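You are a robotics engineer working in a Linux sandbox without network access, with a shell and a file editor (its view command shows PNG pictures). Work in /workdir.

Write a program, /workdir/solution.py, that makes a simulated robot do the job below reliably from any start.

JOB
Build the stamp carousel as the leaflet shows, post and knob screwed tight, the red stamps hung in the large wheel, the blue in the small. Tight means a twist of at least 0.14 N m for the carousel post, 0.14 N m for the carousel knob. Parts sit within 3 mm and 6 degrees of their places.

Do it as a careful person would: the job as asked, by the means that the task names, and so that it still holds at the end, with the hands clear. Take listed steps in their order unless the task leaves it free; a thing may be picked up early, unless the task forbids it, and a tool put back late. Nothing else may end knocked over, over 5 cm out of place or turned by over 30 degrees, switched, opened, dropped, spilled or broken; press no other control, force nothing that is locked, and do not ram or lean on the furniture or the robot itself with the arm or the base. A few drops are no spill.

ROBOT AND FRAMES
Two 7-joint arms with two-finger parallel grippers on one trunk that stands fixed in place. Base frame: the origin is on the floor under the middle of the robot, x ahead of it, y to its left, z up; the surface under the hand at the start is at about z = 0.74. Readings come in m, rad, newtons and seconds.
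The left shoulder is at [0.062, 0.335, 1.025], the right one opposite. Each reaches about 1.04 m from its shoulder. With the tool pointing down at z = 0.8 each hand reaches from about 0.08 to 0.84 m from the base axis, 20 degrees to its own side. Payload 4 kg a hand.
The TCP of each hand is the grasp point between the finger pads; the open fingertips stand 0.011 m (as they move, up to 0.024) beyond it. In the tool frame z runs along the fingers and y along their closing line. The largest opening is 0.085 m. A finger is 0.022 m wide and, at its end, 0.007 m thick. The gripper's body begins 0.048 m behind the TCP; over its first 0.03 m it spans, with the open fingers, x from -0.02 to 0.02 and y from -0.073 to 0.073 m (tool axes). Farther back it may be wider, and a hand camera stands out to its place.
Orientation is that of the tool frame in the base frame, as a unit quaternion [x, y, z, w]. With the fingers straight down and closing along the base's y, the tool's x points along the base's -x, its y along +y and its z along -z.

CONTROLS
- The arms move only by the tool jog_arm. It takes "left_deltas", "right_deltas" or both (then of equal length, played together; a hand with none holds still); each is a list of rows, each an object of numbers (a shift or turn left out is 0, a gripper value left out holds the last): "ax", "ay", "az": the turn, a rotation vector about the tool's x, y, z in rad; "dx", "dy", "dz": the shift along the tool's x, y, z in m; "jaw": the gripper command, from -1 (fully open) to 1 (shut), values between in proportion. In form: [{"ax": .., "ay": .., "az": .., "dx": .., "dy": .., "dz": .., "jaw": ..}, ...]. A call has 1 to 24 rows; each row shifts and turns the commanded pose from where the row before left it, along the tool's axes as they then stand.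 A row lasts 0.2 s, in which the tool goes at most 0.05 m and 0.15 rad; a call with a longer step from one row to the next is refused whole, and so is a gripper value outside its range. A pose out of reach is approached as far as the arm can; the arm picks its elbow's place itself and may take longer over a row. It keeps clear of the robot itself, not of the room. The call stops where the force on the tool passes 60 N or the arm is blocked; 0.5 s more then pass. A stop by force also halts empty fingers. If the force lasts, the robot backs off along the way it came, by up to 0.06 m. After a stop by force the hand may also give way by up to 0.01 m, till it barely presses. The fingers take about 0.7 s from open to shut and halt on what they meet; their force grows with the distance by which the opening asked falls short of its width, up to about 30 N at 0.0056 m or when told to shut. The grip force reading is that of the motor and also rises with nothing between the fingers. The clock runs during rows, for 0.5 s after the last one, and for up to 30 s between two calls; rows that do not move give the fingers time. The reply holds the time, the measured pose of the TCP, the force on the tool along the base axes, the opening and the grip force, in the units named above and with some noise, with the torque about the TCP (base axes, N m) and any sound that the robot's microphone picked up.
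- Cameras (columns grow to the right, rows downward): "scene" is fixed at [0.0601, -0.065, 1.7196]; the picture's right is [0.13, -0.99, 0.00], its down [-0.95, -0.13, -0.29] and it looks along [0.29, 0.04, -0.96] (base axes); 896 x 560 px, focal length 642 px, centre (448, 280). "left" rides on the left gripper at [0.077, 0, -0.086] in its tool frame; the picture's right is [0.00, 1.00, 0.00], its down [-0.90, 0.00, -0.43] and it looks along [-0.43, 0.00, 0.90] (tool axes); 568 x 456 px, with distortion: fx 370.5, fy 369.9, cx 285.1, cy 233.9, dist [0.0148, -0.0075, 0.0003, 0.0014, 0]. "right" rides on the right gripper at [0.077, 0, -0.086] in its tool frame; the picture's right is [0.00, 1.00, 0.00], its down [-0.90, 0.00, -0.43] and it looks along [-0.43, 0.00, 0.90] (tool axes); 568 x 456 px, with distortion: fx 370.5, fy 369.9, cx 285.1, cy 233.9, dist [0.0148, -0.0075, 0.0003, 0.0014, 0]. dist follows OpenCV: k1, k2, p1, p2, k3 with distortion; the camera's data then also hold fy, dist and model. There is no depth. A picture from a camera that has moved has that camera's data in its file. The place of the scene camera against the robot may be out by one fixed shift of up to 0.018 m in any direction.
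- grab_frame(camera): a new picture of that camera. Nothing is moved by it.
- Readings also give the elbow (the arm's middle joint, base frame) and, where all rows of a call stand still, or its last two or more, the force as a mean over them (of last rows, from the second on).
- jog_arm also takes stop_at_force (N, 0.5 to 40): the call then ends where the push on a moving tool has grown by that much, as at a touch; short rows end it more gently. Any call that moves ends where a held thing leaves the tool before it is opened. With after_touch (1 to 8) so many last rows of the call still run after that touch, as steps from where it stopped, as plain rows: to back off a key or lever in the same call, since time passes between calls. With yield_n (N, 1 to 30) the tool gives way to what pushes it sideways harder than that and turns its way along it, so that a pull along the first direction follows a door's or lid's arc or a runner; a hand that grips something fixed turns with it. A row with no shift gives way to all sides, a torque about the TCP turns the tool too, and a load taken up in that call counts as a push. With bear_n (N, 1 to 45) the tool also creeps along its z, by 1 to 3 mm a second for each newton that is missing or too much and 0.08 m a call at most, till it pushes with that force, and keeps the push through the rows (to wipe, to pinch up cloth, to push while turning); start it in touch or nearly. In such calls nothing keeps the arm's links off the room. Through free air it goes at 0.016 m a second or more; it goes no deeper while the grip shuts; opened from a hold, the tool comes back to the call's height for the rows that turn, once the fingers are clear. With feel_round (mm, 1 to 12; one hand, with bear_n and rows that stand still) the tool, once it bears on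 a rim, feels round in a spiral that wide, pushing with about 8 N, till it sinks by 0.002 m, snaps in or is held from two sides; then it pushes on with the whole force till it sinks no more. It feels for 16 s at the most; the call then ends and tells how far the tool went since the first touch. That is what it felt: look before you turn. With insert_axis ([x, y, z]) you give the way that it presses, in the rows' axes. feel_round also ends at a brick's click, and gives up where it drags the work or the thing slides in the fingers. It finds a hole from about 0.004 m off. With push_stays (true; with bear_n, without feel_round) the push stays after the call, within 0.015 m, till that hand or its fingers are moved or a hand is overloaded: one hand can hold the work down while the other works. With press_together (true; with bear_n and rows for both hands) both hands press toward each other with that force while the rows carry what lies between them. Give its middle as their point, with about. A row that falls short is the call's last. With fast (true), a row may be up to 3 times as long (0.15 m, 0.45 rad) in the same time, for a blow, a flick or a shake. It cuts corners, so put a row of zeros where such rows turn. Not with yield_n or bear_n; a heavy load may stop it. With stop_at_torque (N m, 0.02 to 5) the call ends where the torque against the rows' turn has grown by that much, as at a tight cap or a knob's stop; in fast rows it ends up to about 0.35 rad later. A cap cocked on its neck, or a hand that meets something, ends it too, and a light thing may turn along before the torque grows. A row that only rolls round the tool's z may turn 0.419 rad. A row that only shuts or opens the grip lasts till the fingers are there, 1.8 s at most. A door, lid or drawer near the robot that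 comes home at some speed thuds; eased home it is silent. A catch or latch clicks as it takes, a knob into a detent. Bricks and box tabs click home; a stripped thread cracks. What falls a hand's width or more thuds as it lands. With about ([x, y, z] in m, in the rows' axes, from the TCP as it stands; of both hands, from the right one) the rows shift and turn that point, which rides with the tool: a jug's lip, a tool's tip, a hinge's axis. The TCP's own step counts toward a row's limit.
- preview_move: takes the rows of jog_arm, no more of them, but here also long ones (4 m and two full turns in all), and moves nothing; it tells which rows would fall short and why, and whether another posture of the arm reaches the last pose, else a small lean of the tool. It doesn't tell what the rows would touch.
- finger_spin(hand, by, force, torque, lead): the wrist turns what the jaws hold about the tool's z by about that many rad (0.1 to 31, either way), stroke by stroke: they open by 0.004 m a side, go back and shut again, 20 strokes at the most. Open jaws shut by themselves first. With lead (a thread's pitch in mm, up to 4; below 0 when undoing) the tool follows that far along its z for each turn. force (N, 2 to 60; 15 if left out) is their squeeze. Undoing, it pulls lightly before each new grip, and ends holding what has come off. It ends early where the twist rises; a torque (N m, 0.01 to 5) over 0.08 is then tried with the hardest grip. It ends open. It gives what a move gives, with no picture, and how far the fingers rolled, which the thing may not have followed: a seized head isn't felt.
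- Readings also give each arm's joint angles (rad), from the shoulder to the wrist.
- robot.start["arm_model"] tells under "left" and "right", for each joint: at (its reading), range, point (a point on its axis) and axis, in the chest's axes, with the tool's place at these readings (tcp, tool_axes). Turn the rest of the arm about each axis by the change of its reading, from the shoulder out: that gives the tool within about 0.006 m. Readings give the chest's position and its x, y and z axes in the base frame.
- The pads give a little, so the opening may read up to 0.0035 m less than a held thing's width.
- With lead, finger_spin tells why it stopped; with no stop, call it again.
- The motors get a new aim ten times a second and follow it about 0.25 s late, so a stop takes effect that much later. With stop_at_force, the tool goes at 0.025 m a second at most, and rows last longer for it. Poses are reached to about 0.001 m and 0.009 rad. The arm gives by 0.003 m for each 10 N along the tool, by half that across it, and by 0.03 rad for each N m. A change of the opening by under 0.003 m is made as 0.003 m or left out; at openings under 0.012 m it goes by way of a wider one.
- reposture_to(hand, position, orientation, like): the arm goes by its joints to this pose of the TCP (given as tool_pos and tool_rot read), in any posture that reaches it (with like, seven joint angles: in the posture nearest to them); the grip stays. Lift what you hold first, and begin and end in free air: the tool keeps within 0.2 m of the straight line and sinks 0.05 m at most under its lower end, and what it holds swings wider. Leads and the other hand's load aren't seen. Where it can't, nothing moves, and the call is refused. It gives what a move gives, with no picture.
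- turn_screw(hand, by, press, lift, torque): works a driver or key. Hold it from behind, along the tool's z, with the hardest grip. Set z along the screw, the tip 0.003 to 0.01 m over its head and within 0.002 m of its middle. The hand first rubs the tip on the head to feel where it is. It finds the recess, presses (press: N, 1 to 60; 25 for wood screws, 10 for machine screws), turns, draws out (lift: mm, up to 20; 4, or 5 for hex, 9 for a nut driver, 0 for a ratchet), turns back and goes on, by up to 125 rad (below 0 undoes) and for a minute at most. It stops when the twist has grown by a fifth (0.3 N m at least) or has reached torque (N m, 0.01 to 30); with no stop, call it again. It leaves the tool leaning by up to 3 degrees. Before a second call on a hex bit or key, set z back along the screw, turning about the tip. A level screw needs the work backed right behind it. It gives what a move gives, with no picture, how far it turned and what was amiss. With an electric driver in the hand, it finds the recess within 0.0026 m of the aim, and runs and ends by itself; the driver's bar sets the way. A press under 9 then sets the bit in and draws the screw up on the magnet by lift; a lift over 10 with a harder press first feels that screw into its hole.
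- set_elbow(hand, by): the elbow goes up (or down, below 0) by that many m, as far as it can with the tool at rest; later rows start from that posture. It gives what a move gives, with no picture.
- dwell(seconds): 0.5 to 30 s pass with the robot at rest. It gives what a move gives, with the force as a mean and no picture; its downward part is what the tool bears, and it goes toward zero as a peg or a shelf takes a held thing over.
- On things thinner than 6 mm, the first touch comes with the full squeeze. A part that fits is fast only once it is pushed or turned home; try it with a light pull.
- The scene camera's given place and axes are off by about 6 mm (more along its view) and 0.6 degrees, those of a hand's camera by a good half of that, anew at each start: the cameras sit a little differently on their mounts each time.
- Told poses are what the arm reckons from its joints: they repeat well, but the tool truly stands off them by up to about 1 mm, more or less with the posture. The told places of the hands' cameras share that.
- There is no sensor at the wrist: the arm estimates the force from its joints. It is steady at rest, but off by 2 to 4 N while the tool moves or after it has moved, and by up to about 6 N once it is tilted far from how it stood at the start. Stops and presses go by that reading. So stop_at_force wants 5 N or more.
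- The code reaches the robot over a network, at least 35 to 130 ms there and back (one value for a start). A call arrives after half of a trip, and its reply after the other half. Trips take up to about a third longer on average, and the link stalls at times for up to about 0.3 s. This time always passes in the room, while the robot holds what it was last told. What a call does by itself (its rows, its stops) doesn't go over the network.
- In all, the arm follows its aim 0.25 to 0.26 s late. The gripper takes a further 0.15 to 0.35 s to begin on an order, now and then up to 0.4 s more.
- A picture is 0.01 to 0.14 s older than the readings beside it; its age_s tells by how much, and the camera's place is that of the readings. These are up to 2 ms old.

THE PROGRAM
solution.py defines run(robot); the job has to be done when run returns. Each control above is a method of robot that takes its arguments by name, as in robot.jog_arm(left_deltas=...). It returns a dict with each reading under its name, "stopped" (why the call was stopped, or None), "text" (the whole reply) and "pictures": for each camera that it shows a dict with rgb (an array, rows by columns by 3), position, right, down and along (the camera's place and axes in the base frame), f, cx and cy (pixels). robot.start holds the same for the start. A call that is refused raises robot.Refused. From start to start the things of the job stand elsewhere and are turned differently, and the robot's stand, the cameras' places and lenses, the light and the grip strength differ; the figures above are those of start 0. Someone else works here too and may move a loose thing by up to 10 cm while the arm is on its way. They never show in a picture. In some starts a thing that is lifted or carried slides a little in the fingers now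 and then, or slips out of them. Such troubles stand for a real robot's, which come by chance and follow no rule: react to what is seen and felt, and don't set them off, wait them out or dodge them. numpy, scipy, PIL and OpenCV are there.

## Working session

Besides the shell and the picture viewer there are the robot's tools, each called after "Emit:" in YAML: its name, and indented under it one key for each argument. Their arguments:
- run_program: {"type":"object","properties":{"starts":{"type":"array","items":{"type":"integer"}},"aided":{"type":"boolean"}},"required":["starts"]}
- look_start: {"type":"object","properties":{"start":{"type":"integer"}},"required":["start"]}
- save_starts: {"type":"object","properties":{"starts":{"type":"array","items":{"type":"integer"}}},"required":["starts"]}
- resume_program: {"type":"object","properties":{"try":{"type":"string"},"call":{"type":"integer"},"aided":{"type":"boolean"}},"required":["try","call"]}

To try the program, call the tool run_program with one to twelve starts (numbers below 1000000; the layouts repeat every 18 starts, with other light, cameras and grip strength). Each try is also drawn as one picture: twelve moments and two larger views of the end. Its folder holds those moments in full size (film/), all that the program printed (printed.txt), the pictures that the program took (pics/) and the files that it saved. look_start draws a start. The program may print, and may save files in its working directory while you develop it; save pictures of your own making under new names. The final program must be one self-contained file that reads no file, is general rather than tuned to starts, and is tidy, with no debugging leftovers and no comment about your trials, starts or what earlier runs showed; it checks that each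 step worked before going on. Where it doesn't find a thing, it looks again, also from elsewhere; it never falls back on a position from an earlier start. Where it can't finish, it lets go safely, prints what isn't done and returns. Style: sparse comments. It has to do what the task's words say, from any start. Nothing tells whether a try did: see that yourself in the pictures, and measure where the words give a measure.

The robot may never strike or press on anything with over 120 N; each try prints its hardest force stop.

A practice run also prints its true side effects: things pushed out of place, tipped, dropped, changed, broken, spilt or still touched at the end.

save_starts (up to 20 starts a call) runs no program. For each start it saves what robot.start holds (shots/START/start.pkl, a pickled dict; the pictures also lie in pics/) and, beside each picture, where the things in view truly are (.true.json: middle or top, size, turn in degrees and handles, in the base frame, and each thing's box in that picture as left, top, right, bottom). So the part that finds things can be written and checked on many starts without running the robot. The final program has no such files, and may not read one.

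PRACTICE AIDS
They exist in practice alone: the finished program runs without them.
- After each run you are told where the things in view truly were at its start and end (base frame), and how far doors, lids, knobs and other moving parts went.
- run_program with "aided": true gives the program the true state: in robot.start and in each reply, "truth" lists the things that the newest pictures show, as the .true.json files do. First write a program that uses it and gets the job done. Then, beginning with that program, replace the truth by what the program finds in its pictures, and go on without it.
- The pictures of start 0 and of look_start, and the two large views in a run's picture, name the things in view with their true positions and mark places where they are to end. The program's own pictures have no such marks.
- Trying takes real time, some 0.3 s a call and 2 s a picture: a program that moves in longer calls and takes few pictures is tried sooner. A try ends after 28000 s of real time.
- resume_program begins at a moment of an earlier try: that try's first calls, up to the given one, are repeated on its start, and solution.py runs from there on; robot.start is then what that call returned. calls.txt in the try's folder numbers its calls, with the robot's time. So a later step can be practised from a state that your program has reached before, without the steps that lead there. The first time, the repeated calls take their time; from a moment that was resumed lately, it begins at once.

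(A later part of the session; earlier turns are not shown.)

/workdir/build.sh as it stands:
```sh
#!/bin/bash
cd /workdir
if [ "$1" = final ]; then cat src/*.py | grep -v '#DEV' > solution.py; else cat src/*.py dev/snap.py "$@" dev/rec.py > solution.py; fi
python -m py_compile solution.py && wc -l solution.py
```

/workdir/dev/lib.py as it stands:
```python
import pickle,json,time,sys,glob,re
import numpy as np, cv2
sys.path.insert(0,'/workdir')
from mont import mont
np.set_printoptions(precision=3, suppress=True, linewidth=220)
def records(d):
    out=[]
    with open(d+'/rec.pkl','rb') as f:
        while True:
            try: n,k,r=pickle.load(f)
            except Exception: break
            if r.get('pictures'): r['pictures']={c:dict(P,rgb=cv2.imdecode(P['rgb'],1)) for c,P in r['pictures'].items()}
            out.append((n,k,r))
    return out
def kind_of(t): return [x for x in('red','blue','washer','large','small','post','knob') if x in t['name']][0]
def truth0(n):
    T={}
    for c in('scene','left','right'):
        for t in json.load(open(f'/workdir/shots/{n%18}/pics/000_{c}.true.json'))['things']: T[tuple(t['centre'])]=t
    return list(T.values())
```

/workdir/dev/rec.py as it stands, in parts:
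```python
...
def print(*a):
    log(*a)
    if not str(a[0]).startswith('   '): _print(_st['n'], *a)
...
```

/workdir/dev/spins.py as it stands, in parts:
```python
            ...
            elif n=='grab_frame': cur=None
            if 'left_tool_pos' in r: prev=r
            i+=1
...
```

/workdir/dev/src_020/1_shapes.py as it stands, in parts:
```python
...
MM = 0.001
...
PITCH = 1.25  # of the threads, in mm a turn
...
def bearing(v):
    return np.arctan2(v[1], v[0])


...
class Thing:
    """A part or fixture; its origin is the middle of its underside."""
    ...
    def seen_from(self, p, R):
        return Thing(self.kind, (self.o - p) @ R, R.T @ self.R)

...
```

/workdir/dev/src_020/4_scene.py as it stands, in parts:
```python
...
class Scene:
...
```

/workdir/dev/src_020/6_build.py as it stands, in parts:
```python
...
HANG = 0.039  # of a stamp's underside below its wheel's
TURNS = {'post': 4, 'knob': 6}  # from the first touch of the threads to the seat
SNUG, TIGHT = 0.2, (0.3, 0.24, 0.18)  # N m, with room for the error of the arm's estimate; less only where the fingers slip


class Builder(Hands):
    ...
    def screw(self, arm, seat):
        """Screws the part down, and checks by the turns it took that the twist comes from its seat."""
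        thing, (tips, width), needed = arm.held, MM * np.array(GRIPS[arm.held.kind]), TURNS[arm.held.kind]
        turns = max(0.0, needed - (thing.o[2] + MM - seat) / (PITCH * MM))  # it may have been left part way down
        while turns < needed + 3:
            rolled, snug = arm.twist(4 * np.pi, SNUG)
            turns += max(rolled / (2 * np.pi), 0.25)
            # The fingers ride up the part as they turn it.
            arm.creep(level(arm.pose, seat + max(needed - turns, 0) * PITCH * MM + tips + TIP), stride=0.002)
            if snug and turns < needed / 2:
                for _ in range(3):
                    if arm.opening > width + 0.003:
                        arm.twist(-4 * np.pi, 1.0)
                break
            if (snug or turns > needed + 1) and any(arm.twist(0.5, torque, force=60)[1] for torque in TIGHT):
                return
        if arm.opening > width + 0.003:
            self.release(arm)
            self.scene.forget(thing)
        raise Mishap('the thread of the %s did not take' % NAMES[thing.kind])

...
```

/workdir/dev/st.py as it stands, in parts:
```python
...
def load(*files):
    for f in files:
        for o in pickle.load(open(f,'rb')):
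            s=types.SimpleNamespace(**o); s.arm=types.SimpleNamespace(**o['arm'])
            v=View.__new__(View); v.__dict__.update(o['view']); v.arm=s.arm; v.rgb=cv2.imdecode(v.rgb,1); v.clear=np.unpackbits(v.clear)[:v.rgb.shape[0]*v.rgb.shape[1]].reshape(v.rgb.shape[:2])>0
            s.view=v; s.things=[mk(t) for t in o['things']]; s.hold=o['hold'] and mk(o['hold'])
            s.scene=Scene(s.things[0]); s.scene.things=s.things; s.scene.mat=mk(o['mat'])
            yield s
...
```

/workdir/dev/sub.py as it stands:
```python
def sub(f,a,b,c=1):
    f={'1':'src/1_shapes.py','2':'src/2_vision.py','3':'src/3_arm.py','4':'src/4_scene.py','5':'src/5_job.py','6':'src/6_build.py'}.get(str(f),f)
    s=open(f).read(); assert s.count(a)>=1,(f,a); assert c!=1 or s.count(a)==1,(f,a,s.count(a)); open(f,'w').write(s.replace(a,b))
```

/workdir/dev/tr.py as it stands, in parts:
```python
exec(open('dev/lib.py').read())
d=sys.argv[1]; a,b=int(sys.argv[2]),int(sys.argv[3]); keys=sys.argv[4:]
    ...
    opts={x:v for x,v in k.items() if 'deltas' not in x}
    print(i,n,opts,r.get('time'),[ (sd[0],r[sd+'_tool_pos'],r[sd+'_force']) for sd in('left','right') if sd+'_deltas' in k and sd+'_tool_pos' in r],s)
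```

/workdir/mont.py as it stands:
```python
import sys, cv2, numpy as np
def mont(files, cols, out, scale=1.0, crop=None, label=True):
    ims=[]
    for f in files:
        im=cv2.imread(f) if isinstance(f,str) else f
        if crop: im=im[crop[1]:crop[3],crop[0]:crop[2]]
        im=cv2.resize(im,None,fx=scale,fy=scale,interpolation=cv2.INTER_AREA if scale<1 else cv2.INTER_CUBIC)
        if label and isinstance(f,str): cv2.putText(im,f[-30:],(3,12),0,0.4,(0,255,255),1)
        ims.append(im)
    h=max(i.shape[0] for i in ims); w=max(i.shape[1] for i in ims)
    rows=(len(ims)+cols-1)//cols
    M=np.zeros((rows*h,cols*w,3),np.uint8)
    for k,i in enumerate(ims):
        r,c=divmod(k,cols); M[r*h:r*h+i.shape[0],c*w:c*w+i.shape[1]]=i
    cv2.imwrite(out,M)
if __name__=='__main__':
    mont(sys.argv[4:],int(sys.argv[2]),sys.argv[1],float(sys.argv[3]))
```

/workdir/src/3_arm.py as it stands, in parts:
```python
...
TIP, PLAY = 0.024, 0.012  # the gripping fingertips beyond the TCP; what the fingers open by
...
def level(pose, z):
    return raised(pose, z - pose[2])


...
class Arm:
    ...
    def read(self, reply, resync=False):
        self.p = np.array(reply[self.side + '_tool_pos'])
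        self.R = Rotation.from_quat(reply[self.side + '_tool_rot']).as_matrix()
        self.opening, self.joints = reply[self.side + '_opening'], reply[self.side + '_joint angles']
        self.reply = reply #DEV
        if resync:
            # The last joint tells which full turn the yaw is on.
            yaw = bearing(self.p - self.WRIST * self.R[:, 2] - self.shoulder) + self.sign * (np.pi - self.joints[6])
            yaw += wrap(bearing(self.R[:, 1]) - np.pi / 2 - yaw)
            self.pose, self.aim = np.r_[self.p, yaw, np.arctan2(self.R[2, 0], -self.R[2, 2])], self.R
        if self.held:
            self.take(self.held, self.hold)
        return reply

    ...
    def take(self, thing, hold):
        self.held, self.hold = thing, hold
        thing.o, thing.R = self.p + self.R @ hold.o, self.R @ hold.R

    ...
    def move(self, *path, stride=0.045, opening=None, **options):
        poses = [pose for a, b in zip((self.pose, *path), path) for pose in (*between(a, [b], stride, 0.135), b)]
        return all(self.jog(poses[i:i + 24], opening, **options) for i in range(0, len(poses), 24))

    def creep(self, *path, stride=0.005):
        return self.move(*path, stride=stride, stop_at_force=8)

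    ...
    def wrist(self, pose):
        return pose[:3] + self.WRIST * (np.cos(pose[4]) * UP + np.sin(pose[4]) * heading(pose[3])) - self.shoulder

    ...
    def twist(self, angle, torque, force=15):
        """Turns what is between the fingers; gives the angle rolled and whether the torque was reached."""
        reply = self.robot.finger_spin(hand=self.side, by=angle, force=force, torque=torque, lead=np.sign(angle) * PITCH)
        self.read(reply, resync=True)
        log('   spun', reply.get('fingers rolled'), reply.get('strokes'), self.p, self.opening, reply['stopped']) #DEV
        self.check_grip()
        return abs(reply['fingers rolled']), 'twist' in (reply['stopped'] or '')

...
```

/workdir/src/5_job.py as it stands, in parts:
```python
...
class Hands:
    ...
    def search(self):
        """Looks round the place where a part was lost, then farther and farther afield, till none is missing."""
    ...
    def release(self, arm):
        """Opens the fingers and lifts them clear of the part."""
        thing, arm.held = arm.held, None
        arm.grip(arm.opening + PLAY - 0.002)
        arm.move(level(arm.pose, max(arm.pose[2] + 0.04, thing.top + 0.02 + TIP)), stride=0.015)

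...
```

```bash
cd /workdir && cat > dev/spins2.py <<'E'
exec(open('dev/lib.py').read())
np.set_printoptions(precision=2,suppress=True,linewidth=250,floatmode='fixed',sign=' ')
for d in sorted(sum((glob.glob('runs/'+a+'*') for a in sys.argv[1:]),[])):
    try: f=open(d+'/rec.pkl','rb')
    except Exception: continue
    prev=None; i=0
    while True:
        try: n,k,r=pickle.load(f)
        except Exception: break
        if n=='finger_spin' and abs(k['by'])>1:
            s=k['hand']; dp=(np.array(r[s+'_tool_pos'])-prev[s+'_tool_pos'])*1000
            print(d[5:].replace('_start','/').ljust(8),s[0],str(i).ljust(4),np.array(prev[s+'_tool_pos']),np.array(prev[s+'_joint angles'])[[0,1,2,6]],'->',np.array(r[s+'_joint angles'])[[0,1,2,6]],'ely %.2f>%.2f'%(prev[s+'_elbow'][1],r[s+'_elbow'][1]),'%.1f/%d'%(r['fingers rolled'],r['strokes']),'xy %.1f z %.1f'%(np.hypot(*dp[:2]),dp[2]),'t%d'%(r['time']-prev['time']))
        if 'left_tool_pos' in r: prev=r
        i+=1
E
python dev/spins2.py 020 > /tmp/sp20.txt; cat /tmp/sp20.txt | cut -c1-170
```

```text
020/102  r 275  [ 0.47 -0.04  0.94] [ 0.17  0.67 -0.75  0.17] -> [ 0.93  0.58  0.52 -2.35] ely -0.29>-0.15 12.6/5 xy 1.4 z -1.5 t50
020/102  r 277  [ 0.47 -0.04  0.93] [ 0.92  0.58  0.51 -2.34] -> [ 0.79  0.56  0.30 -1.32] ely -0.15>-0.18 11.9/6 xy 0.8 z -0.7 t68
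020/102  l 425  [ 0.47 -0.04  1.01] [ 0.61  0.63 -0.23  0.47] -> [ 0.59  0.63 -0.26  0.46] ely 0.19>0.20 12.6/6 xy 0.6 z 0.2 t60
020/102  l 427  [ 0.47 -0.04  1.01] [ 0.59  0.63 -0.26  0.46] -> [ 0.60  0.62 -0.26  0.45] ely 0.20>0.20 12.6/6 xy 0.5 z 0.7 t60
020/102  l 429  [ 0.47 -0.04  1.00] [ 0.59  0.63 -0.26  0.45] -> [ 0.60  0.63 -0.24  0.36] ely 0.20>0.20 12.1/7 xy 0.5 z 0.1 t67
020/112  r 250  [ 0.42  0.06  0.94] [ 0.38  0.76 -0.83  0.12] -> [ 1.11  0.64  0.51 -2.37] ely -0.23>-0.11 12.6/5 xy 0.5 z -1.3 t50
020/112  r 252  [ 0.42  0.06  0.93] [ 1.10  0.64  0.50 -2.35] -> [ 0.96  0.62  0.26 -1.31] ely -0.11>-0.13 11.9/6 xy 0.6 z -0.5 t67
020/112  r 400  [ 0.42  0.06  1.01] [ 0.46  0.67 -0.70  0.26] -> [ 0.99  0.56  0.29 -2.48] ely -0.22>-0.15 12.6/5 xy 1.4 z -2.6 t50
020/112  r 402  [ 0.42  0.06  1.01] [ 0.97  0.56  0.28 -2.47] -> [ 1.02  0.57  0.36 -2.44] ely -0.15>-0.14 12.6/5 xy 0.8 z -1.3 t60
020/112  r 404  [ 0.42  0.06  1.00] [ 1.02  0.57  0.36 -2.44] -> [ 0.88  0.56  0.11 -1.43] ely -0.14>-0.16 11.9/6 xy 0.6 z -1.2 t68
020/113  r 306  [ 0.47  0.11  0.94] [ 0.45  0.98 -0.99  0.13] -> [ 0.94  0.79  0.28 -2.46] ely -0.19>-0.09 12.6/5 xy 0.5 z -2.5 t49
020/113  r 308  [ 0.47  0.11  0.93] [ 0.94  0.79  0.28 -2.47] -> [ 0.94  0.79  0.28 -2.06] ely -0.09>-0.09 12.1/6 xy 0.9 z -2.8 t66
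020/113  l 450  [ 0.47  0.11  1.01] [ 1.14  0.56  1.08  1.00] -> [ 0.53  0.41  0.06  0.57] ely 0.12>0.25 12.6/6 xy 0.5 z -6.9 t61
020/113  l 452  [ 0.47  0.11  1.01] [ 0.52  0.41  0.06  0.57] -> [-0.18  0.76 -1.32  3.06] ely 0.25>0.39 12.6/5 xy 0.4 z -2.6 t51
020/113  l 454  [ 0.47  0.11  1.00] [-0.19  0.77 -1.32  3.07] -> [-0.06  0.60 -0.97  2.15] ely 0.39>0.35 11.9/6 xy 0.3 z -2.7 t66
020/114  r 249  [ 0.47  0.11  0.93] [ 0.73  0.80 -0.19  0.46] -> [ 1.01  0.81  0.44 -2.40] ely -0.13>-0.07 12.6/5 xy 1.5 z -2.1 t49
020/114  r 251  [ 0.47  0.11  0.93] [ 1.01  0.81  0.44 -2.40] -> [ 0.89  0.79  0.17 -1.45] ely -0.07>-0.10 11.9/6 xy 0.3 z -2.1 t66
020/114  r 445  [ 0.47  0.11  1.01] [ 0.54  0.87 -0.82  0.26] -> [ 0.92  0.76  0.27 -2.49] ely -0.17>-0.10 12.6/5 xy 0.1 z -2.9 t49
020/114  r 447  [ 0.47  0.11  1.01] [ 0.92  0.76  0.27 -2.49] -> [ 0.96  0.76  0.34 -2.47] ely -0.10>-0.10 12.6/5 xy 0.5 z -1.5 t59
020/114  r 449  [ 0.47  0.11  1.00] [ 0.95  0.76  0.34 -2.46] -> [ 0.87  0.75  0.12 -1.43] ely -0.10>-0.12 11.9/6 xy 0.8 z -2.4 t67
020/115  l 269  [ 0.47  0.11  0.93] [ 0.73  0.49  0.36  0.72] -> [-0.14  0.77 -1.15  3.06] ely 0.20>0.38 12.6/5 xy 1.5 z -2.1 t49
020/115  l 271  [ 0.47  0.11  0.93] [-0.15  0.77 -1.15  3.07] -> [-0.01  0.63 -0.83  2.13] ely 0.38>0.34 11.9/6 xy 0.2 z -1.1 t66
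020/116  r 1312 [ 0.47 -0.09  0.94] [ 1.04  0.60  0.83  0.95] -> [ 1.04  0.60  0.84 -2.17] ely -0.13>-0.12 12.6/5 xy 1.0 z -1.8 t49
020/116  r 1314 [ 0.47 -0.09  0.93] [ 1.05  0.60  0.84 -2.17] -> [ 0.81  0.53  0.45 -1.23] ely -0.13>-0.18 11.9/6 xy 0.4 z -2.3 t68
020/116  r 1452 [ 0.47 -0.09  1.01] [ 0.37  0.44 -0.23  0.46] -> [ 0.99  0.50  0.76 -2.29] ely -0.27>-0.16 12.6/5 xy 1.0 z -1.8 t52
020/116  r 1454 [ 0.47 -0.09  1.01] [ 0.99  0.50  0.76 -2.29] -> [ 1.00  0.50  0.77 -2.28] ely -0.16>-0.16 12.6/5 xy 0.6 z -2.0 t63
020/116  r 1456 [ 0.47 -0.09  1.00] [ 1.00  0.50  0.76 -2.28] -> [ 0.92  0.47  0.61 -1.22] ely -0.16>-0.18 11.9/6 xy 0.6 z -1.9 t70
020/117  r 374  [ 0.47  0.01  0.93] [ 0.63  0.62 -0.09  0.51] -> [ 0.98  0.64  0.51 -2.34] ely -0.19>-0.12 12.6/5 xy 1.1 z -2.0 t49
020/117  r 376  [ 0.47  0.01  0.93] [ 0.97  0.65  0.50 -2.34] -> [ 0.83  0.62  0.25 -1.31] ely -0.12>-0.15 11.9/6 xy 0.5 z -0.4 t68
020/117  l 519  [ 0.47  0.01  1.01] [ 1.25  0.76  1.23 -2.06] -> [ 0.97  0.57  0.57  0.80] ely 0.05>0.14 12.6/5 xy 1.4 z -1.1 t50
020/117  l 521  [ 0.47  0.01  1.01] [ 0.98  0.56  0.58  0.80] -> [ 0.74  0.53  0.15  2.93] ely 0.14>0.19 10.8/8 xy 0.4 z -1.0 t66
020/117  l 523  [ 0.47  0.01  1.00] [ 0.74  0.54  0.15  2.92] -> [ 1.09  0.61  0.79  0.05] ely 0.19>0.12 12.6/6 xy 0.1 z -1.7 t69
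020/117  l 525  [ 0.47  0.01  1.00] [ 1.09  0.61  0.79  0.05] -> [ 1.00  0.58  0.60  0.69] ely 0.12>0.14 1.7/3 xy 0.2 z -0.2 t15
020/118  l 324  [ 0.47  0.06  0.93] [ 0.35  0.57 -0.37  0.37] -> [ 0.38  0.56 -0.31  0.41] ely 0.26>0.25 12.6/6 xy 0.8 z -2.6 t59
020/118  l 326  [ 0.47  0.06  0.93] [ 0.38  0.56 -0.30  0.40] -> [ 0.41  0.55 -0.27  0.32] ely 0.25>0.25 12.4/7 xy 0.3 z -2.0 t67
020/118  l 466  [ 0.47  0.06  1.01] [ 0.23  0.55 -0.61  0.30] -> [ 0.35  0.50 -0.38  0.39] ely 0.29>0.27 12.6/6 xy 1.9 z -2.1 t59
020/118  l 468  [ 0.47  0.06  1.01] [ 0.34  0.50 -0.38  0.39] -> [ 0.39  0.51 -0.31  0.42] ely 0.27>0.26 12.6/6 xy 1.1 z -1.9 t60
020/118  l 470  [ 0.47  0.06  1.00] [ 0.39  0.51 -0.31  0.42] -> [ 0.42  0.52 -0.27  0.39] ely 0.26>0.25 12.4/7 xy 0.6 z -1.1 t66
020/119  r 215  [ 0.47  0.01  0.93] [ 0.31  0.72 -0.68  0.21] -> [ 0.97  0.65  0.49 -2.34] ely -0.25>-0.12 12.6/5 xy 1.6 z -2.7 t50
020/119  r 217  [ 0.47  0.01  0.93] [ 0.96  0.65  0.49 -2.34] -> [ 0.82  0.62  0.25 -1.32] ely -0.12>-0.15 11.9/6 xy 0.4 z -1.9 t67
020/119  r 367  [ 0.47  0.01  1.01] [ 0.39  0.64 -0.57  0.32] -> [ 1.26  0.79  1.22 -0.09] ely -0.24>-0.05 4.7/7 xy 13.7 z -6.3 t57
020/119  r 385  [ 0.47  0.01  1.01] [ 1.16  0.68  0.93  1.02] -> [ 1.06  0.62  0.70 -2.23] ely -0.09>-0.12 12.6/5 xy 0.5 z -2.2 t49
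020/119  r 387  [ 0.47  0.01  1.01] [ 1.06  0.62  0.70 -2.23] -> [ 0.93  0.59  0.45 -2.33] ely -0.12>-0.14 12.6/5 xy 0.7 z -2.6 t58
020/119  r 389  [ 0.47  0.01  1.00] [ 0.94  0.59  0.46 -2.34] -> [ 0.68  0.56 -0.02 -0.23] ely -0.14>-0.19 7.8/5 xy 0.2 z -0.6 t52
020/120  r 274  [ 0.47 -0.04  0.94] [ 0.16  0.69 -0.80  0.13] -> [ 0.94  0.60  0.55 -2.33] ely -0.30>-0.14 12.6/5 xy 0.7 z -1.7 t52
020/120  r 276  [ 0.47 -0.04  0.93] [ 0.94  0.60  0.55 -2.33] -> [ 0.75  0.57  0.24 -1.32] ely -0.14>-0.18 11.9/6 xy 0.6 z -1.5 t67
020/120  l 419  [ 0.47 -0.04  1.01] [ 0.64  0.63 -0.17  0.48] -> [ 0.61  0.63 -0.23  0.45] ely 0.19>0.19 12.6/6 xy 1.1 z -2.6 t60
020/120  l 421  [ 0.47 -0.04  1.01] [ 0.61  0.63 -0.23  0.45] -> [ 0.60  0.63 -0.25  0.45] ely 0.19>0.19 12.6/6 xy 0.7 z -2.0 t61
020/120  l 423  [ 0.47 -0.04  1.00] [ 0.60  0.64 -0.25  0.45] -> [ 0.61  0.64 -0.23  0.35] ely 0.19>0.19 12.1/7 xy 0.1 z -0.5 t68
020/121  r 266  [ 0.52  0.06  0.93] [ 0.42  0.90 -0.70  0.25] -> [ 0.85  0.80  0.35 -2.44] ely -0.20>-0.10 12.6/5 xy 1.5 z -2.2 t49
020/121  r 268  [ 0.52  0.06  0.93] [ 0.85  0.80  0.35 -2.44] -> [ 0.76  0.79  0.14 -1.37] ely -0.10>-0.13 11.9/6 xy 0.4 z -1.0 t66
020/121  l 410  [ 0.52  0.06  1.01] [ 0.53  0.56  0.01  0.56] -> [ 0.44  0.58 -0.16  0.48] ely 0.22>0.24 12.6/6 xy 0.4 z -2.3 t59
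020/121  l 412  [ 0.52  0.06  1.01] [ 0.44  0.58 -0.16  0.48] -> [ 0.43  0.58 -0.20  0.46] ely 0.24>0.24 12.6/6 xy 0.6 z -2.6 t59
020/121  l 414  [ 0.52  0.06  1.00] [ 0.41  0.59 -0.21  0.47] -> [ 0.43  0.60 -0.19  0.37] ely 0.24>0.24 12.2/7 xy 0.6 z -1.6 t66
020/122  l 249  [ 0.52  0.06  0.94] [ 0.43  0.63 -0.15  0.48] -> [ 0.41  0.65 -0.21  0.45] ely 0.23>0.24 12.6/6 xy 1.4 z -1.9 t59
020/122  l 251  [ 0.52  0.06  0.93] [ 0.41  0.65 -0.20  0.44] -> [ 0.39  0.65 -0.25  0.54] ely 0.23>0.24 12.4/7 xy 0.2 z -1.8 t68
020/122  r 395  [ 0.52  0.06  1.01] [ 0.42  0.88 -0.83  0.25] -> [ 0.78  0.77  0.20 -2.53] ely -0.20>-0.13 12.6/5 xy 2.1 z -1.7 t50
020/122  r 397  [ 0.52  0.06  1.01] [ 0.78  0.77  0.20 -2.53] -> [ 0.82  0.78  0.32 -2.48] ely -0.13>-0.12 12.6/5 xy 0.8 z -1.0 t59
020/122  r 399  [ 0.52  0.06  1.00] [ 0.83  0.78  0.33 -2.48] -> [ 0.74  0.78  0.13 -1.40] ely -0.12>-0.14 12.0/6 xy 0.5 z -2.1 t67
```

```bash
cd /workdir && ls runs | sed 's/_start.*//' | uniq -c | tr '\n' ' '; python dev/spins2.py 012 013 014 015 016 017 018 019 > /tmp/spall.txt; wc -l /tmp/spall.txt; python - <<'E'
import re
for l in open('/tmp/spall.txt'):
    m=re.search(r' ([\d.-]+)/(\d+) xy ([\d.]+) z ([\d.-]+)',l)
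    r,s,xy,z=map(float,m.groups())
    if xy>2.2 or abs(r)/max(s,1)<1.4 or z<-5 or z>1.5: print(l[:170].rstrip())
E
```

```text
      1 002       1 003       1 004       1 005       1 006       1 007       3 008       8 009       4 010       1 011       4 012       4 013       8 014       8 015       4 016       4 017       4 018      12 019      12 020 227 /tmp/spall.txt
013/5    r 278  [ 0.47  0.11  0.93] [ 0.98  0.81  0.37 -2.44] -> [ 0.69  0.82 -0.29  0.23] ely -0.08>-0.14 0.0/2 xy 0.2 z 0.2 t21
014/12   r 286  [ 0.47 -0.04  0.93] [ 0.41  0.58 -0.33  0.38] -> [ 0.93  0.60  0.53 -2.34] ely -0.24>-0.14 12.6/5 xy 2.4 z -1.1 t49
014/4    l 238  [ 0.42  0.06  0.93] [-0.03  0.73 -1.14  3.06] -> [ 0.38  0.48 -0.38  0.53] ely 0.35>0.26 0.0/2 xy 0.4 z 0.0 t21
014/8    r 278  [ 0.47 -0.09  0.93] [ 0.95  0.56  0.67 -2.27] -> [ 0.97  0.57  0.70 -2.40] ely -0.15>-0.14 0.0/2 xy 0.3 z 0.1 t12
015/10   l 292  [ 0.47  0.06  0.93] [ 0.40  0.56 -0.30  0.38] -> [ 0.37  0.56 -0.34  0.54] ely 0.25>0.26 0.0/2 xy 0.4 z 0.3 t12
015/43   l 258  [ 0.47  0.11  0.93] [ 0.28  0.51 -0.32  0.39] -> [ 0.28  0.51 -0.32  0.39] ely 0.28>0.28 0.0/0 xy 0.0 z 0.0 t2
015/43   l 259  [ 0.47  0.11  0.93] [ 0.28  0.51 -0.32  0.39] -> [ 0.28  0.51 -0.32  0.39] ely 0.28>0.28 0.0/0 xy 0.0 z 0.0 t2
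015/43   l 260  [ 0.47  0.11  0.93] [ 0.28  0.51 -0.32  0.39] -> [ 0.28  0.51 -0.32  0.39] ely 0.28>0.28 0.0/0 xy 0.0 z 0.0 t2
015/43   l 261  [ 0.47  0.11  0.93] [ 0.28  0.51 -0.32  0.39] -> [ 0.28  0.51 -0.32  0.39] ely 0.28>0.28 0.0/0 xy 0.0 z 0.0 t2
015/43   l 262  [ 0.47  0.11  0.93] [ 0.28  0.51 -0.32  0.39] -> [ 0.28  0.51 -0.32  0.39] ely 0.28>0.28 0.0/0 xy 0.0 z 0.0 t2
015/43   l 263  [ 0.47  0.11  0.93] [ 0.28  0.51 -0.32  0.39] -> [ 0.28  0.51 -0.32  0.39] ely 0.28>0.28 0.0/0 xy 0.0 z 0.0 t2
015/43   l 264  [ 0.47  0.11  0.93] [ 0.28  0.51 -0.32  0.39] -> [ 0.28  0.51 -0.32  0.39] ely 0.28>0.28 0.0/0 xy 0.0 z 0.0 t2
015/43   l 265  [ 0.47  0.11  0.93] [ 0.28  0.51 -0.32  0.39] -> [ 0.28  0.51 -0.32  0.39] ely 0.28>0.28 0.0/0 xy 0.0 z 0.0 t2
015/43   l 266  [ 0.47  0.11  0.93] [ 0.28  0.51 -0.32  0.39] -> [ 0.28  0.51 -0.32  0.39] ely 0.28>0.28 0.0/0 xy 0.0 z 0.0 t2
015/43   l 267  [ 0.47  0.11  0.93] [ 0.28  0.51 -0.32  0.39] -> [ 0.28  0.51 -0.32  0.39] ely 0.28>0.28 0.0/0 xy 0.0 z 0.0 t2
015/43   l 268  [ 0.47  0.11  0.93] [ 0.28  0.51 -0.32  0.39] -> [ 0.28  0.51 -0.32  0.39] ely 0.28>0.28 0.0/0 xy 0.0 z 0.0 t2
015/43   l 269  [ 0.47  0.11  0.93] [ 0.28  0.51 -0.32  0.39] -> [ 0.28  0.51 -0.32  0.39] ely 0.28>0.28 0.0/0 xy 0.0 z 0.0 t2
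015/43   l 270  [ 0.47  0.11  0.93] [ 0.28  0.51 -0.32  0.39] -> [ 0.28  0.51 -0.32  0.39] ely 0.28>0.28 0.0/0 xy 0.0 z 0.0 t2
015/43   l 271  [ 0.47  0.11  0.93] [ 0.28  0.51 -0.32  0.39] -> [ 0.28  0.51 -0.32  0.39] ely 0.28>0.28 0.0/0 xy 0.0 z 0.0 t2
015/43   l 272  [ 0.47  0.11  0.93] [ 0.28  0.51 -0.32  0.39] -> [ 0.28  0.51 -0.32  0.39] ely 0.28>0.28 0.0/0 xy 0.0 z 0.0 t2
015/43   l 273  [ 0.47  0.11  0.93] [ 0.28  0.51 -0.32  0.39] -> [ 0.28  0.51 -0.32  0.39] ely 0.28>0.28 0.0/0 xy 0.0 z 0.0 t2
015/43   l 274  [ 0.47  0.11  0.93] [ 0.28  0.51 -0.32  0.39] -> [ 0.28  0.51 -0.32  0.39] ely 0.28>0.28 0.0/0 xy 0.0 z 0.0 t2
015/43   l 275  [ 0.47  0.11  0.93] [ 0.28  0.51 -0.32  0.39] -> [ 0.28  0.51 -0.32  0.39] ely 0.28>0.28 0.0/0 xy 0.0 z 0.0 t2
015/43   l 279  [ 0.47  0.11  0.93] [ 0.28  0.51 -0.32  0.39] -> [ 0.28  0.51 -0.32  0.39] ely 0.28>0.28 0.0/0 xy 0.0 z 0.0 t2
015/43   l 283  [ 0.47  0.11  0.93] [ 0.28  0.51 -0.32  0.39] -> [ 0.28  0.51 -0.32  0.39] ely 0.28>0.28 0.0/0 xy 0.0 z 0.0 t2
015/43   l 287  [ 0.47  0.11  0.93] [ 0.28  0.51 -0.32  0.39] -> [ 0.28  0.51 -0.32  0.39] ely 0.28>0.28 0.0/0 xy 0.0 z 0.0 t2
015/43   l 291  [ 0.47  0.11  0.93] [ 0.28  0.51 -0.32  0.39] -> [ 0.28  0.51 -0.32  0.39] ely 0.28>0.28 0.0/0 xy 0.0 z 0.0 t2
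015/43   l 295  [ 0.47  0.11  0.93] [ 0.28  0.51 -0.32  0.39] -> [ 0.28  0.51 -0.32  0.39] ely 0.28>0.28 0.0/0 xy 0.0 z 0.0 t2
015/43   l 299  [ 0.47  0.11  0.93] [ 0.28  0.51 -0.32  0.39] -> [ 0.28  0.51 -0.32  0.39] ely 0.28>0.28 0.0/0 xy 0.0 z 0.0 t2
015/43   l 303  [ 0.47  0.11  0.93] [ 0.28  0.51 -0.32  0.39] -> [ 0.28  0.51 -0.32  0.39] ely 0.28>0.28 0.0/0 xy 0.0 z 0.0 t2
015/43   l 307  [ 0.47  0.11  0.93] [ 0.28  0.51 -0.32  0.39] -> [ 0.28  0.51 -0.32  0.39] ely 0.28>0.28 0.0/0 xy 0.0 z 0.0 t2
019/100  l 267  [ 0.47  0.06  0.93] [ 0.38  0.58 -0.30  0.43] -> [ 0.37  0.58 -0.34  0.55] ely 0.25>0.25 0.0/2 xy 0.8 z 0.0 t11
019/102  l 506  [ 0.47 -0.04  1.01] [ 0.60  0.62 -0.27  0.44] -> [ 0.66  0.62 -0.14 -0.03] ely 0.20>0.19 12.0/5 xy 1.7 z 6.0 t65
019/102  l 524  [ 0.47 -0.04  1.00] [ 0.45  0.67 -0.57  1.66] -> [ 0.41  0.69 -0.66  1.99] ely 0.22>0.23 0.2/2 xy 0.4 z 0.3 t12
019/102  l 525  [ 0.47 -0.04  1.01] [ 0.41  0.69 -0.66  1.99] -> [ 0.98  0.63  0.49 -2.77] ely 0.23>0.12 -14.7/5 xy 0.5 z 2.6 t65
019/102  l 547  [ 0.47 -0.04  1.00] [ 0.48  0.66 -0.50  1.44] -> [ 0.62  0.62 -0.24  0.41] ely 0.22>0.19 1.8/4 xy 0.5 z 0.3 t24
019/102  l 548  [ 0.47 -0.04  1.00] [ 0.62  0.62 -0.24  0.41] -> [ 0.99  0.63  0.50 -2.77] ely 0.19>0.12 -12.9/5 xy 0.3 z 3.4 t62
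019/102  l 570  [ 0.47 -0.04  1.00] [ 0.51  0.66 -0.43  1.20] -> [ 0.48  0.67 -0.51  1.48] ely 0.21>0.22 0.2/2 xy 0.1 z 0.3 t12
019/102  l 571  [ 0.47 -0.04  1.00] [ 0.48  0.67 -0.51  1.48] -> [ 0.98  0.64  0.51 -2.82] ely 0.22>0.12 -14.1/5 xy 0.6 z 2.8 t64
019/102  l 593  [ 0.47 -0.04  1.00] [ 0.55  0.65 -0.37  0.96] -> [ 0.49  0.66 -0.49  1.43] ely 0.20>0.21 1.5/3 xy 1.1 z 0.3 t15
019/102  l 594  [ 0.47 -0.04  1.00] [ 0.49  0.66 -0.49  1.43] -> [ 0.98  0.64  0.52 -2.87] ely 0.21>0.12 -14.1/5 xy 0.9 z 2.7 t65
019/102  l 616  [ 0.47 -0.04  1.00] [ 0.61  0.63 -0.24  0.47] -> [ 0.45  0.69 -0.60  1.85] ely 0.19>0.22 1.2/3 xy 0.4 z 0.4 t16
019/102  l 617  [ 0.47 -0.04  1.00] [ 0.45  0.69 -0.60  1.85] -> [ 0.98  0.64  0.53 -2.90] ely 0.22>0.12 -14.7/5 xy 1.4 z 3.1 t66
019/102  l 639  [ 0.47 -0.04  1.00] [ 0.57  0.64 -0.31  0.72] -> [ 0.46  0.67 -0.55  1.67] ely 0.20>0.22 1.6/3 xy 0.0 z 0.1 t16
019/102  l 640  [ 0.47 -0.04  1.00] [ 0.46  0.67 -0.55  1.67] -> [ 0.98  0.63  0.50 -2.79] ely 0.22>0.12 -14.3/5 xy 0.2 z 2.4 t64
019/102  l 662  [ 0.47 -0.04  1.00] [ 0.43  0.69 -0.61  1.91] -> [ 0.58  0.63 -0.29  0.62] ely 0.22>0.20 1.3/3 xy 0.1 z 0.5 t24
019/102  l 663  [ 0.47 -0.04  1.00] [ 0.58  0.63 -0.29  0.62] -> [ 0.99  0.64  0.52 -2.89] ely 0.20>0.12 -16.4/6 xy 0.3 z 2.4 t78
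019/102  l 685  [ 0.47 -0.04  1.00] [ 0.62  0.63 -0.20  0.23] -> [ 0.68  0.63 -0.12 -0.09] ely 0.19>0.18 3.5/4 xy 1.5 z 0.1 t28
019/102  l 686  [ 0.47 -0.04  1.00] [ 0.68  0.63 -0.12 -0.09] -> [ 0.98  0.65  0.50 -2.80] ely 0.18>0.12 -12.4/5 xy 1.3 z 1.9 t64
019/102  l 708  [ 0.47 -0.04  1.00] [ 0.45  0.69 -0.57  1.74] -> [ 0.98  0.65  0.52 -2.88] ely 0.22>0.12 -14.5/5 xy 0.3 z 2.9 t66
019/102  l 730  [ 0.47 -0.04  1.00] [ 0.41  0.69 -0.66  2.14] -> [ 0.66  0.62 -0.14  0.05] ely 0.23>0.19 1.8/3 xy 1.4 z 0.3 t25
019/102  l 731  [ 0.47 -0.04  1.00] [ 0.66  0.62 -0.14  0.05] -> [ 0.99  0.64  0.51 -2.83] ely 0.19>0.12 -15.7/6 xy 0.4 z 2.4 t77
019/102  l 753  [ 0.47 -0.04  1.00] [ 0.36  0.74 -0.80  2.61] -> [ 0.45  0.68 -0.56  1.65] ely 0.24>0.22 2.6/3 xy 0.3 z 0.2 t27
019/102  l 754  [ 0.47 -0.04  1.00] [ 0.45  0.68 -0.56  1.65] -> [ 0.96  0.64  0.50 -2.80] ely 0.22>0.12 -14.3/5 xy 0.7 z 1.9 t65
019/102  l 776  [ 0.48 -0.04  1.00] [ 0.37  0.72 -0.74  2.38] -> [ 0.62  0.62 -0.19  0.17] ely 0.24>0.19 1.7/3 xy 1.2 z 0.1 t24
019/102  l 777  [ 0.47 -0.04  1.00] [ 0.62  0.62 -0.19  0.17] -> [ 0.97  0.65  0.50 -2.85] ely 0.19>0.12 -15.9/6 xy 0.6 z 3.1 t78
019/110  r 392  [ 0.52 -0.09  1.01] [ 0.79  0.56  0.56 -2.35] -> [ 1.12  1.07  1.78 -2.99] ely -0.17>-0.00 7.9/8 xy 1.1 z -2.3 t65
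019/110  r 394  [ 0.52 -0.09  1.00] [ 0.69  0.55  0.37 -0.49] -> [ 0.68  0.55  0.34 -0.89] ely -0.19>-0.20 4.4/4 xy 0.7 z -0.4 t29
```

```bash
cd /workdir && grep -n -E '^ *(36[4-9]|370)\b' runs/020_start119/calls.txt | cut -c1-160; ls runs/020_start119 | grep -v '^B_' | head -20; cat dev/snap.py dev/rec.py; ls dev
```

```text
364:364 685.6 s jog_arm
365:365 688.0 s jog_arm
366:366 689.2 s jog_arm
367:367 746.2 s finger_spin
368:368 746.4 s preview_move
369:369 751.7 s jog_arm
370:370 751.8 s grab_frame
calls.txt
film
film.png
log.txt
pics
printed.txt
rec.pkl
solution.py


# ---- dev snapshots
import sys as _sys, types as _ty, pickle as _pk2
_m = _sys.modules['snap'] = _ty.ModuleType('snap')
for _c in (Thing, Scene, Arm, Builder):
    _c.__module__ = 'snap'; setattr(_m, _c.__name__, _c)
def _snap(B):
    keep = B.robot, [a.reply for a in B.arms]
    for x in [B] + B.arms: x.robot = None
    for a in B.arms: a.reply = None
    try: _pk2.dump(B, open('B_%d.pkl' % _st['n'], 'wb'))
    finally:
        for x in [B] + B.arms: x.robot = keep[0]
        for a, r in zip(B.arms, keep[1]): a.reply = r
def _hook(name):
    f = getattr(Builder, name)
    def g(B, *a, **k):
        _snap(B); return f(B, *a, **k)
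    setattr(Builder, name, g)
for _n in ('shift', 'search', 'set_down', 'mount', 'hang', 'review'): _hook(_n)


# ---- dev recorder
import pickle as _pk, time as _tm
np.set_printoptions(precision=3, suppress=True, linewidth=200)
_log = open('log.txt', 'w'); _print = print; _st = {'n': 0, 't': 0}
def log(*a):
    _print('%4d %4.0f' % (_st['n'], _st['t']), *a, file=_log, flush=True)
def print(*a):
    log(*a)
    if not str(a[0]).startswith('   '): _print(_st['n'], *a)
class _Rec:
    def __init__(s, robot):
        s._r = robot; s.start = robot.start; s.Refused = robot.Refused; s._f = open('rec.pkl', 'wb'); s._put('start', {}, robot.start); s.t0=_tm.time()
    def _put(s, name, k, r):
        r = dict(r)
        if r.get('pictures'): r['pictures'] = {c: dict(P, rgb=cv2.imencode('.png', P['rgb'])[1]) for c, P in r['pictures'].items()}
        _pk.dump((name, k, r), s._f); s._f.flush()
    def __getattr__(s, name):
        f = getattr(s._r, name)
        def g(**k):
            t=_tm.time(); _st['n'] += 1
            try: r = f(**k)
            except s.Refused as e:
                s._put(name, k, {'refused': str(e)}); print('REFUSED', name, str(e)[:200]); raise
            r['real'] = _tm.time()-t; _st['t'] = r.get('time', _st['t'])
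            s._put(name, k, r)
            for l in r['text'].split('\n'):
                if name != 'grab_frame' and not l.startswith(('time', 'left_', 'right_', 'chest', 'left joints', 'right joints', 'every row', 'truth', 'stopped')): log('      |', l[:260])
            return r
        return g
_run = run
def run(robot):
    r = _Rec(robot)
    _run(r)
    _print('real', round(_tm.time()-r.t0), 'cpu', round(_tm.process_time()))
B_012_start9_41.pkl
cur.py
e1.py
e2.py
e3.py
e4.py
fake.py
holds_a.pkl
holds_b.pkl
inject.py
joints.py
lib.py
meas.py
mk_wheelset.py
pic.py
rec.py
replay.py
replay2.py
res.pkl
s1.py
scen.py
snap.py
spins.py
spins2.py
src_014
src_016
src_019
src_020
st.py
st010a.pkl
st010b.pkl
sub.py
t_cal.py
t_det.py
t_drag.py
t_hold.py
t_hold2.py
t_hold3.py
t_hold4.py
t_insp.py
t_leaf.py
t_route.py
t_search.py
t_spots.py
t_stale.py
t_tipped.py
t_vivid.py
t_wheel.py
t_wheel2.py
tr.py
upto.py
v0.py
v010.py
v012.py
v013.py
wheelset.pkl
x_kin.py
x_knob.py
x_lib.py
x_lib2.py
yaws.py
```

```bash
cd /workdir && cp solution.py /tmp/solution_020.py && cat > dev/x_spin.py <<'E'


def run(robot):
    np.set_printoptions(precision=3, suppress=True, linewidth=200)
    def show(r, tag):
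        print(tag, r['time'], np.array(r['right_tool_pos']) * 1000, np.array(r['right_joint angles']), r.get('fingers rolled'), r.get('strokes'), r['stopped'], r['right_opening'], r['right_torque'], r.get('sound'))
    show(robot.start, 'start')
    r = robot.finger_spin(hand='right', by=4 * np.pi, force=15, torque=0.2, lead=1.25)
    show(r, 'spin')
E
cat src/1_shapes.py dev/x_spin.py > solution.py
```

```text
(no output)
```

Emit:
resume_program:
  try: "020_start119"
  call: 366

```text
start 119: the program ran to its end; ended at 746 s after 1 calls; force stops 0; side effects: carousel knob is still touched; picture: runs/023_start119/film.png
truly, at the start (base frame, m): brass washer middle [0.488, -0.135, 0.759], turned -90.0 degrees; large wheel middle [0.521, 0.22, 0.76], turned -90.0 degrees; red knob stamp middle [0.349, 0.307, 0.78], turned -61.0 degrees; red knob stamp middle [0.316, 0.202, 0.78], turned 138.0 degrees; red knob stamp middle [0.356, 0.043, 0.78], turned 99.0 degrees; red knob stamp middle [0.415, 0.274, 0.78], turned -90.0 degrees; red knob stamp middle [0.593, 0.088, 0.78], turned -113.0 degrees; red knob stamp middle [0.376, -0.1, 0.78], turned 0.0 degrees; brass washer middle [0.428, -0.135, 0.759], turned -90.0 degrees; small wheel middle [0.533, -0.225, 0.76], turned -90.0 degrees; blue knob stamp middle [0.381, -0.22, 0.78], turned -161.0 degrees; blue knob stamp middle [0.4, -0.274, 0.78], turned -52.0 degrees; blue knob stamp middle [0.37, -0.145, 0.78], turned -3.0 degrees; blue knob stamp middle [0.447, -0.179, 0.78], turned 47.0 degrees; carousel post middle [0.563, -0.13, 0.806], turned 90.0 degrees; carousel knob middle [0.305, -0.048, 0.765], turned 29.0 degrees
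truly, at the end (base frame, m): brass washer middle [0.477, 0.008, 0.834], turned 12.0 degrees; large wheel middle [0.477, 0.008, 0.848], turned -87.0 degrees; red knob stamp middle [0.473, 0.066, 0.829], turned -43.0 degrees; red knob stamp middle [0.425, -0.026, 0.832], turned -160.0 degrees; red knob stamp middle [0.529, -0.02, 0.826], turned 117.0 degrees; red knob stamp middle [0.423, 0.033, 0.832], turned -27.0 degrees; red knob stamp middle [0.526, 0.039, 0.826], turned 160.0 degrees; red knob stamp middle [0.479, -0.055, 0.828], turned 16.0 degrees; brass washer middle [0.483, 0.007, 0.937], turned 69.0 degrees; small wheel middle [0.484, 0.007, 0.951], turned -92.0 degrees; blue knob stamp middle [0.443, 0.007, 0.934], turned -167.0 degrees; blue knob stamp middle [0.483, -0.034, 0.932], turned -49.0 degrees; blue knob stamp middle [0.484, 0.044, 0.932], turned -40.0 degrees; blue knob stamp middle [0.521, 0.006, 0.929], turned -149.0 degrees; carousel post middle [0.481, 0.007, 0.917], turned 88.0 degrees; carousel knob middle [0.485, 0.007, 0.986], turned 157.0 degrees
start 689.2 [ 473.1    9.4 1010.3] [ 0.387  0.635 -0.572  1.178  0.325  1.419  0.319] None None None 0.0292 [-0.02, 0.39, 0.06] None
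spin 746.2 [ 460.5   14.6 1003.9] [ 1.265  0.787  1.22   1.241 -0.733  1.595 -0.091] 4.747 7 the grip shut on nothing 0.0 [0.03, 0.33, 0.05] None
```

```bash
cd /workdir && sed -i 's/by=4 \* np.pi/by=3.3/' dev/x_spin.py && cat src/1_shapes.py dev/x_spin.py > solution.py
```

```text
(no output)
```

Emit:
resume_program:
  try: "020_start119"
  call: 366

```text
start 119: the program ran to its end; ended at 699 s after 1 calls; force stops 0; side effects: none; picture: runs/024_start119/film.png
truly, at the start (base frame, m): brass washer middle [0.488, -0.135, 0.759], turned -90.0 degrees; large wheel middle [0.521, 0.22, 0.76], turned -90.0 degrees; red knob stamp middle [0.349, 0.307, 0.78], turned -61.0 degrees; red knob stamp middle [0.316, 0.202, 0.78], turned 138.0 degrees; red knob stamp middle [0.356, 0.043, 0.78], turned 99.0 degrees; red knob stamp middle [0.415, 0.274, 0.78], turned -90.0 degrees; red knob stamp middle [0.593, 0.088, 0.78], turned -113.0 degrees; red knob stamp middle [0.376, -0.1, 0.78], turned 0.0 degrees; brass washer middle [0.428, -0.135, 0.759], turned -90.0 degrees; small wheel middle [0.533, -0.225, 0.76], turned -90.0 degrees; blue knob stamp middle [0.381, -0.22, 0.78], turned -161.0 degrees; blue knob stamp middle [0.4, -0.274, 0.78], turned -52.0 degrees; blue knob stamp middle [0.37, -0.145, 0.78], turned -3.0 degrees; blue knob stamp middle [0.447, -0.179, 0.78], turned 47.0 degrees; carousel post middle [0.563, -0.13, 0.806], turned 90.0 degrees; carousel knob middle [0.305, -0.048, 0.765], turned 29.0 degrees
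truly, at the end (base frame, m): large wheel middle [0.473, 0.01, 0.845], turned -89.0 degrees; red knob stamp middle [0.422, -0.022, 0.826], turned -161.0 degrees; red knob stamp middle [0.526, -0.019, 0.826], turned 116.0 degrees; red knob stamp middle [0.421, 0.038, 0.826], turned -29.0 degrees; red knob stamp middle [0.476, -0.05, 0.826], turned 15.0 degrees; small wheel middle [0.473, 0.009, 0.948], turned -91.0 degrees; blue knob stamp middle [0.436, 0.009, 0.929], turned -162.0 degrees; blue knob stamp middle [0.473, -0.029, 0.929], turned -55.0 degrees; blue knob stamp middle [0.474, 0.046, 0.929], turned -37.0 degrees; blue knob stamp middle [0.511, 0.008, 0.929], turned -148.0 degrees; carousel post middle [0.473, 0.01, 0.914], turned 86.0 degrees; carousel knob middle [0.473, 0.01, 0.984], turned -90.0 degrees; carousel board middle [0.453, 0.01, 0.753], turned -90.0 degrees; stamp carousel leaflet middle [0.772, 0.04, 0.873], turned -101.0 degrees
start 689.2 [ 473.1    9.4 1010.3] [ 0.387  0.635 -0.572  1.178  0.325  1.419  0.319] None None None 0.0292 [-0.02, 0.39, 0.06] None
spin 698.5 [ 473.1    9.6 1007.3] [ 0.871  0.578  0.339  1.21  -0.185  1.386 -2.613] 3.299 2 None 0.0435 [-0.29, 0.16, 0.08] None
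```

```bash
cd /workdir && sed -i 's/by=3.3/by=4.3/' dev/x_spin.py && cat src/1_shapes.py dev/x_spin.py > solution.py
```

```text
(no output)
```

Emit:
resume_program:
  try: "020_start119"
  call: 366

```text
start 119: the program ran to its end; ended at 713 s after 1 calls; force stops 0; side effects: none; picture: runs/025_start119/film.png
truly, at the start (base frame, m): brass washer middle [0.488, -0.135, 0.759], turned -90.0 degrees; large wheel middle [0.521, 0.22, 0.76], turned -90.0 degrees; red knob stamp middle [0.349, 0.307, 0.78], turned -61.0 degrees; red knob stamp middle [0.316, 0.202, 0.78], turned 138.0 degrees; red knob stamp middle [0.356, 0.043, 0.78], turned 99.0 degrees; red knob stamp middle [0.415, 0.274, 0.78], turned -90.0 degrees; red knob stamp middle [0.593, 0.088, 0.78], turned -113.0 degrees; red knob stamp middle [0.376, -0.1, 0.78], turned 0.0 degrees; brass washer middle [0.428, -0.135, 0.759], turned -90.0 degrees; small wheel middle [0.533, -0.225, 0.76], turned -90.0 degrees; blue knob stamp middle [0.381, -0.22, 0.78], turned -161.0 degrees; blue knob stamp middle [0.4, -0.274, 0.78], turned -52.0 degrees; blue knob stamp middle [0.37, -0.145, 0.78], turned -3.0 degrees; blue knob stamp middle [0.447, -0.179, 0.78], turned 47.0 degrees; carousel post middle [0.563, -0.13, 0.806], turned 90.0 degrees; carousel knob middle [0.305, -0.048, 0.765], turned 29.0 degrees
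truly, at the end (base frame, m): large wheel middle [0.473, 0.01, 0.845], turned -89.0 degrees; red knob stamp middle [0.471, 0.069, 0.826], turned -45.0 degrees; red knob stamp middle [0.422, -0.022, 0.826], turned -161.0 degrees; red knob stamp middle [0.526, -0.019, 0.826], turned 116.0 degrees; red knob stamp middle [0.421, 0.038, 0.826], turned -29.0 degrees; red knob stamp middle [0.476, -0.05, 0.826], turned 15.0 degrees; small wheel middle [0.473, 0.009, 0.948], turned -91.0 degrees; blue knob stamp middle [0.436, 0.009, 0.929], turned -162.0 degrees; blue knob stamp middle [0.473, -0.029, 0.929], turned -55.0 degrees; blue knob stamp middle [0.474, 0.046, 0.929], turned -37.0 degrees; blue knob stamp middle [0.511, 0.008, 0.929], turned -148.0 degrees; carousel post middle [0.473, 0.01, 0.914], turned 86.0 degrees; carousel knob middle [0.473, 0.01, 0.983], turned -129.0 degrees; carousel foot middle [0.473, 0.01, 0.808], turned -90.0 degrees; carousel board middle [0.453, 0.01, 0.753], turned -90.0 degrees; stamp carousel leaflet middle [0.772, 0.04, 0.873], turned -101.0 degrees
start 689.2 [ 473.1    9.4 1010.3] [ 0.387  0.635 -0.572  1.178  0.325  1.419  0.319] None None None 0.0292 [-0.02, 0.39, 0.06] None
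spin 712.9 [ 472.9    8.7 1009.1] [ 1.288  1.136  1.892  1.243 -1.23   1.976 -3.077] 4.294 4 None 0.0428 [-0.26, 0.19, 0.01] None
```

```bash
cd /workdir && python - <<'E'
exec(open('dev/sub.py').read())
sub(6,"""        while turns < needed + 3:
            rolled, snug = arm.twist(4 * np.pi, SNUG)
            turns += max(rolled / (2 * np.pi), 0.25)
            # The fingers ride up the part as they turn it.
            arm.creep(level(arm.pose, seat + max(needed - turns, 0) * PITCH * MM + tips + TIP), stride=0.002)
            if snug and turns < needed / 2:
""","""        # Strokes keep to the middle of the wrist's range; near its ends the elbow swings and the hand strays.
        end = bearing(arm.wrist(arm.pose)) + arm.sign * np.pi - STROKE / 2
        start = np.r_[thing.mark, end + STROKE, 0]
        while turns < needed + 3:
            rolled, snug = arm.twist(float(np.clip(arm.pose[3] - end, 0.5, STROKE)), SNUG)
            turns += max(rolled / (2 * np.pi), 0.1)
            arm.move(level(start, seat + max(needed - turns, 0) * PITCH * MM + tips + TIP))
            if snug and turns < needed / 2:
""")
sub(6,"""TURNS = {'post': 4, 'knob': 6}  # from the first touch of the threads to the seat
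""","""TURNS = {'post': 4, 'knob': 6}  # from the first touch of the threads to the seat
STROKE = 3.0  # rad
""")
E
cat > dev/x_screw.py <<'E'


def _x(robot):
    B = Builder(robot)
    arm = B.arms[1]
    B.scene = Scene(Thing('base', [0.473, 0.0095, 0.749]))
    knob = Thing('knob', [0.473, 0.0095, 0.968]); B.scene.things.append(knob)
    arm.take(knob, knob.seen_from(arm.p, arm.R)); arm.gripped = arm.opening
    B.screw(arm, 0.96)
    B.release(arm)
run = _x
E
./build.sh dev/x_screw.py
```

```text
1704 solution.py
```

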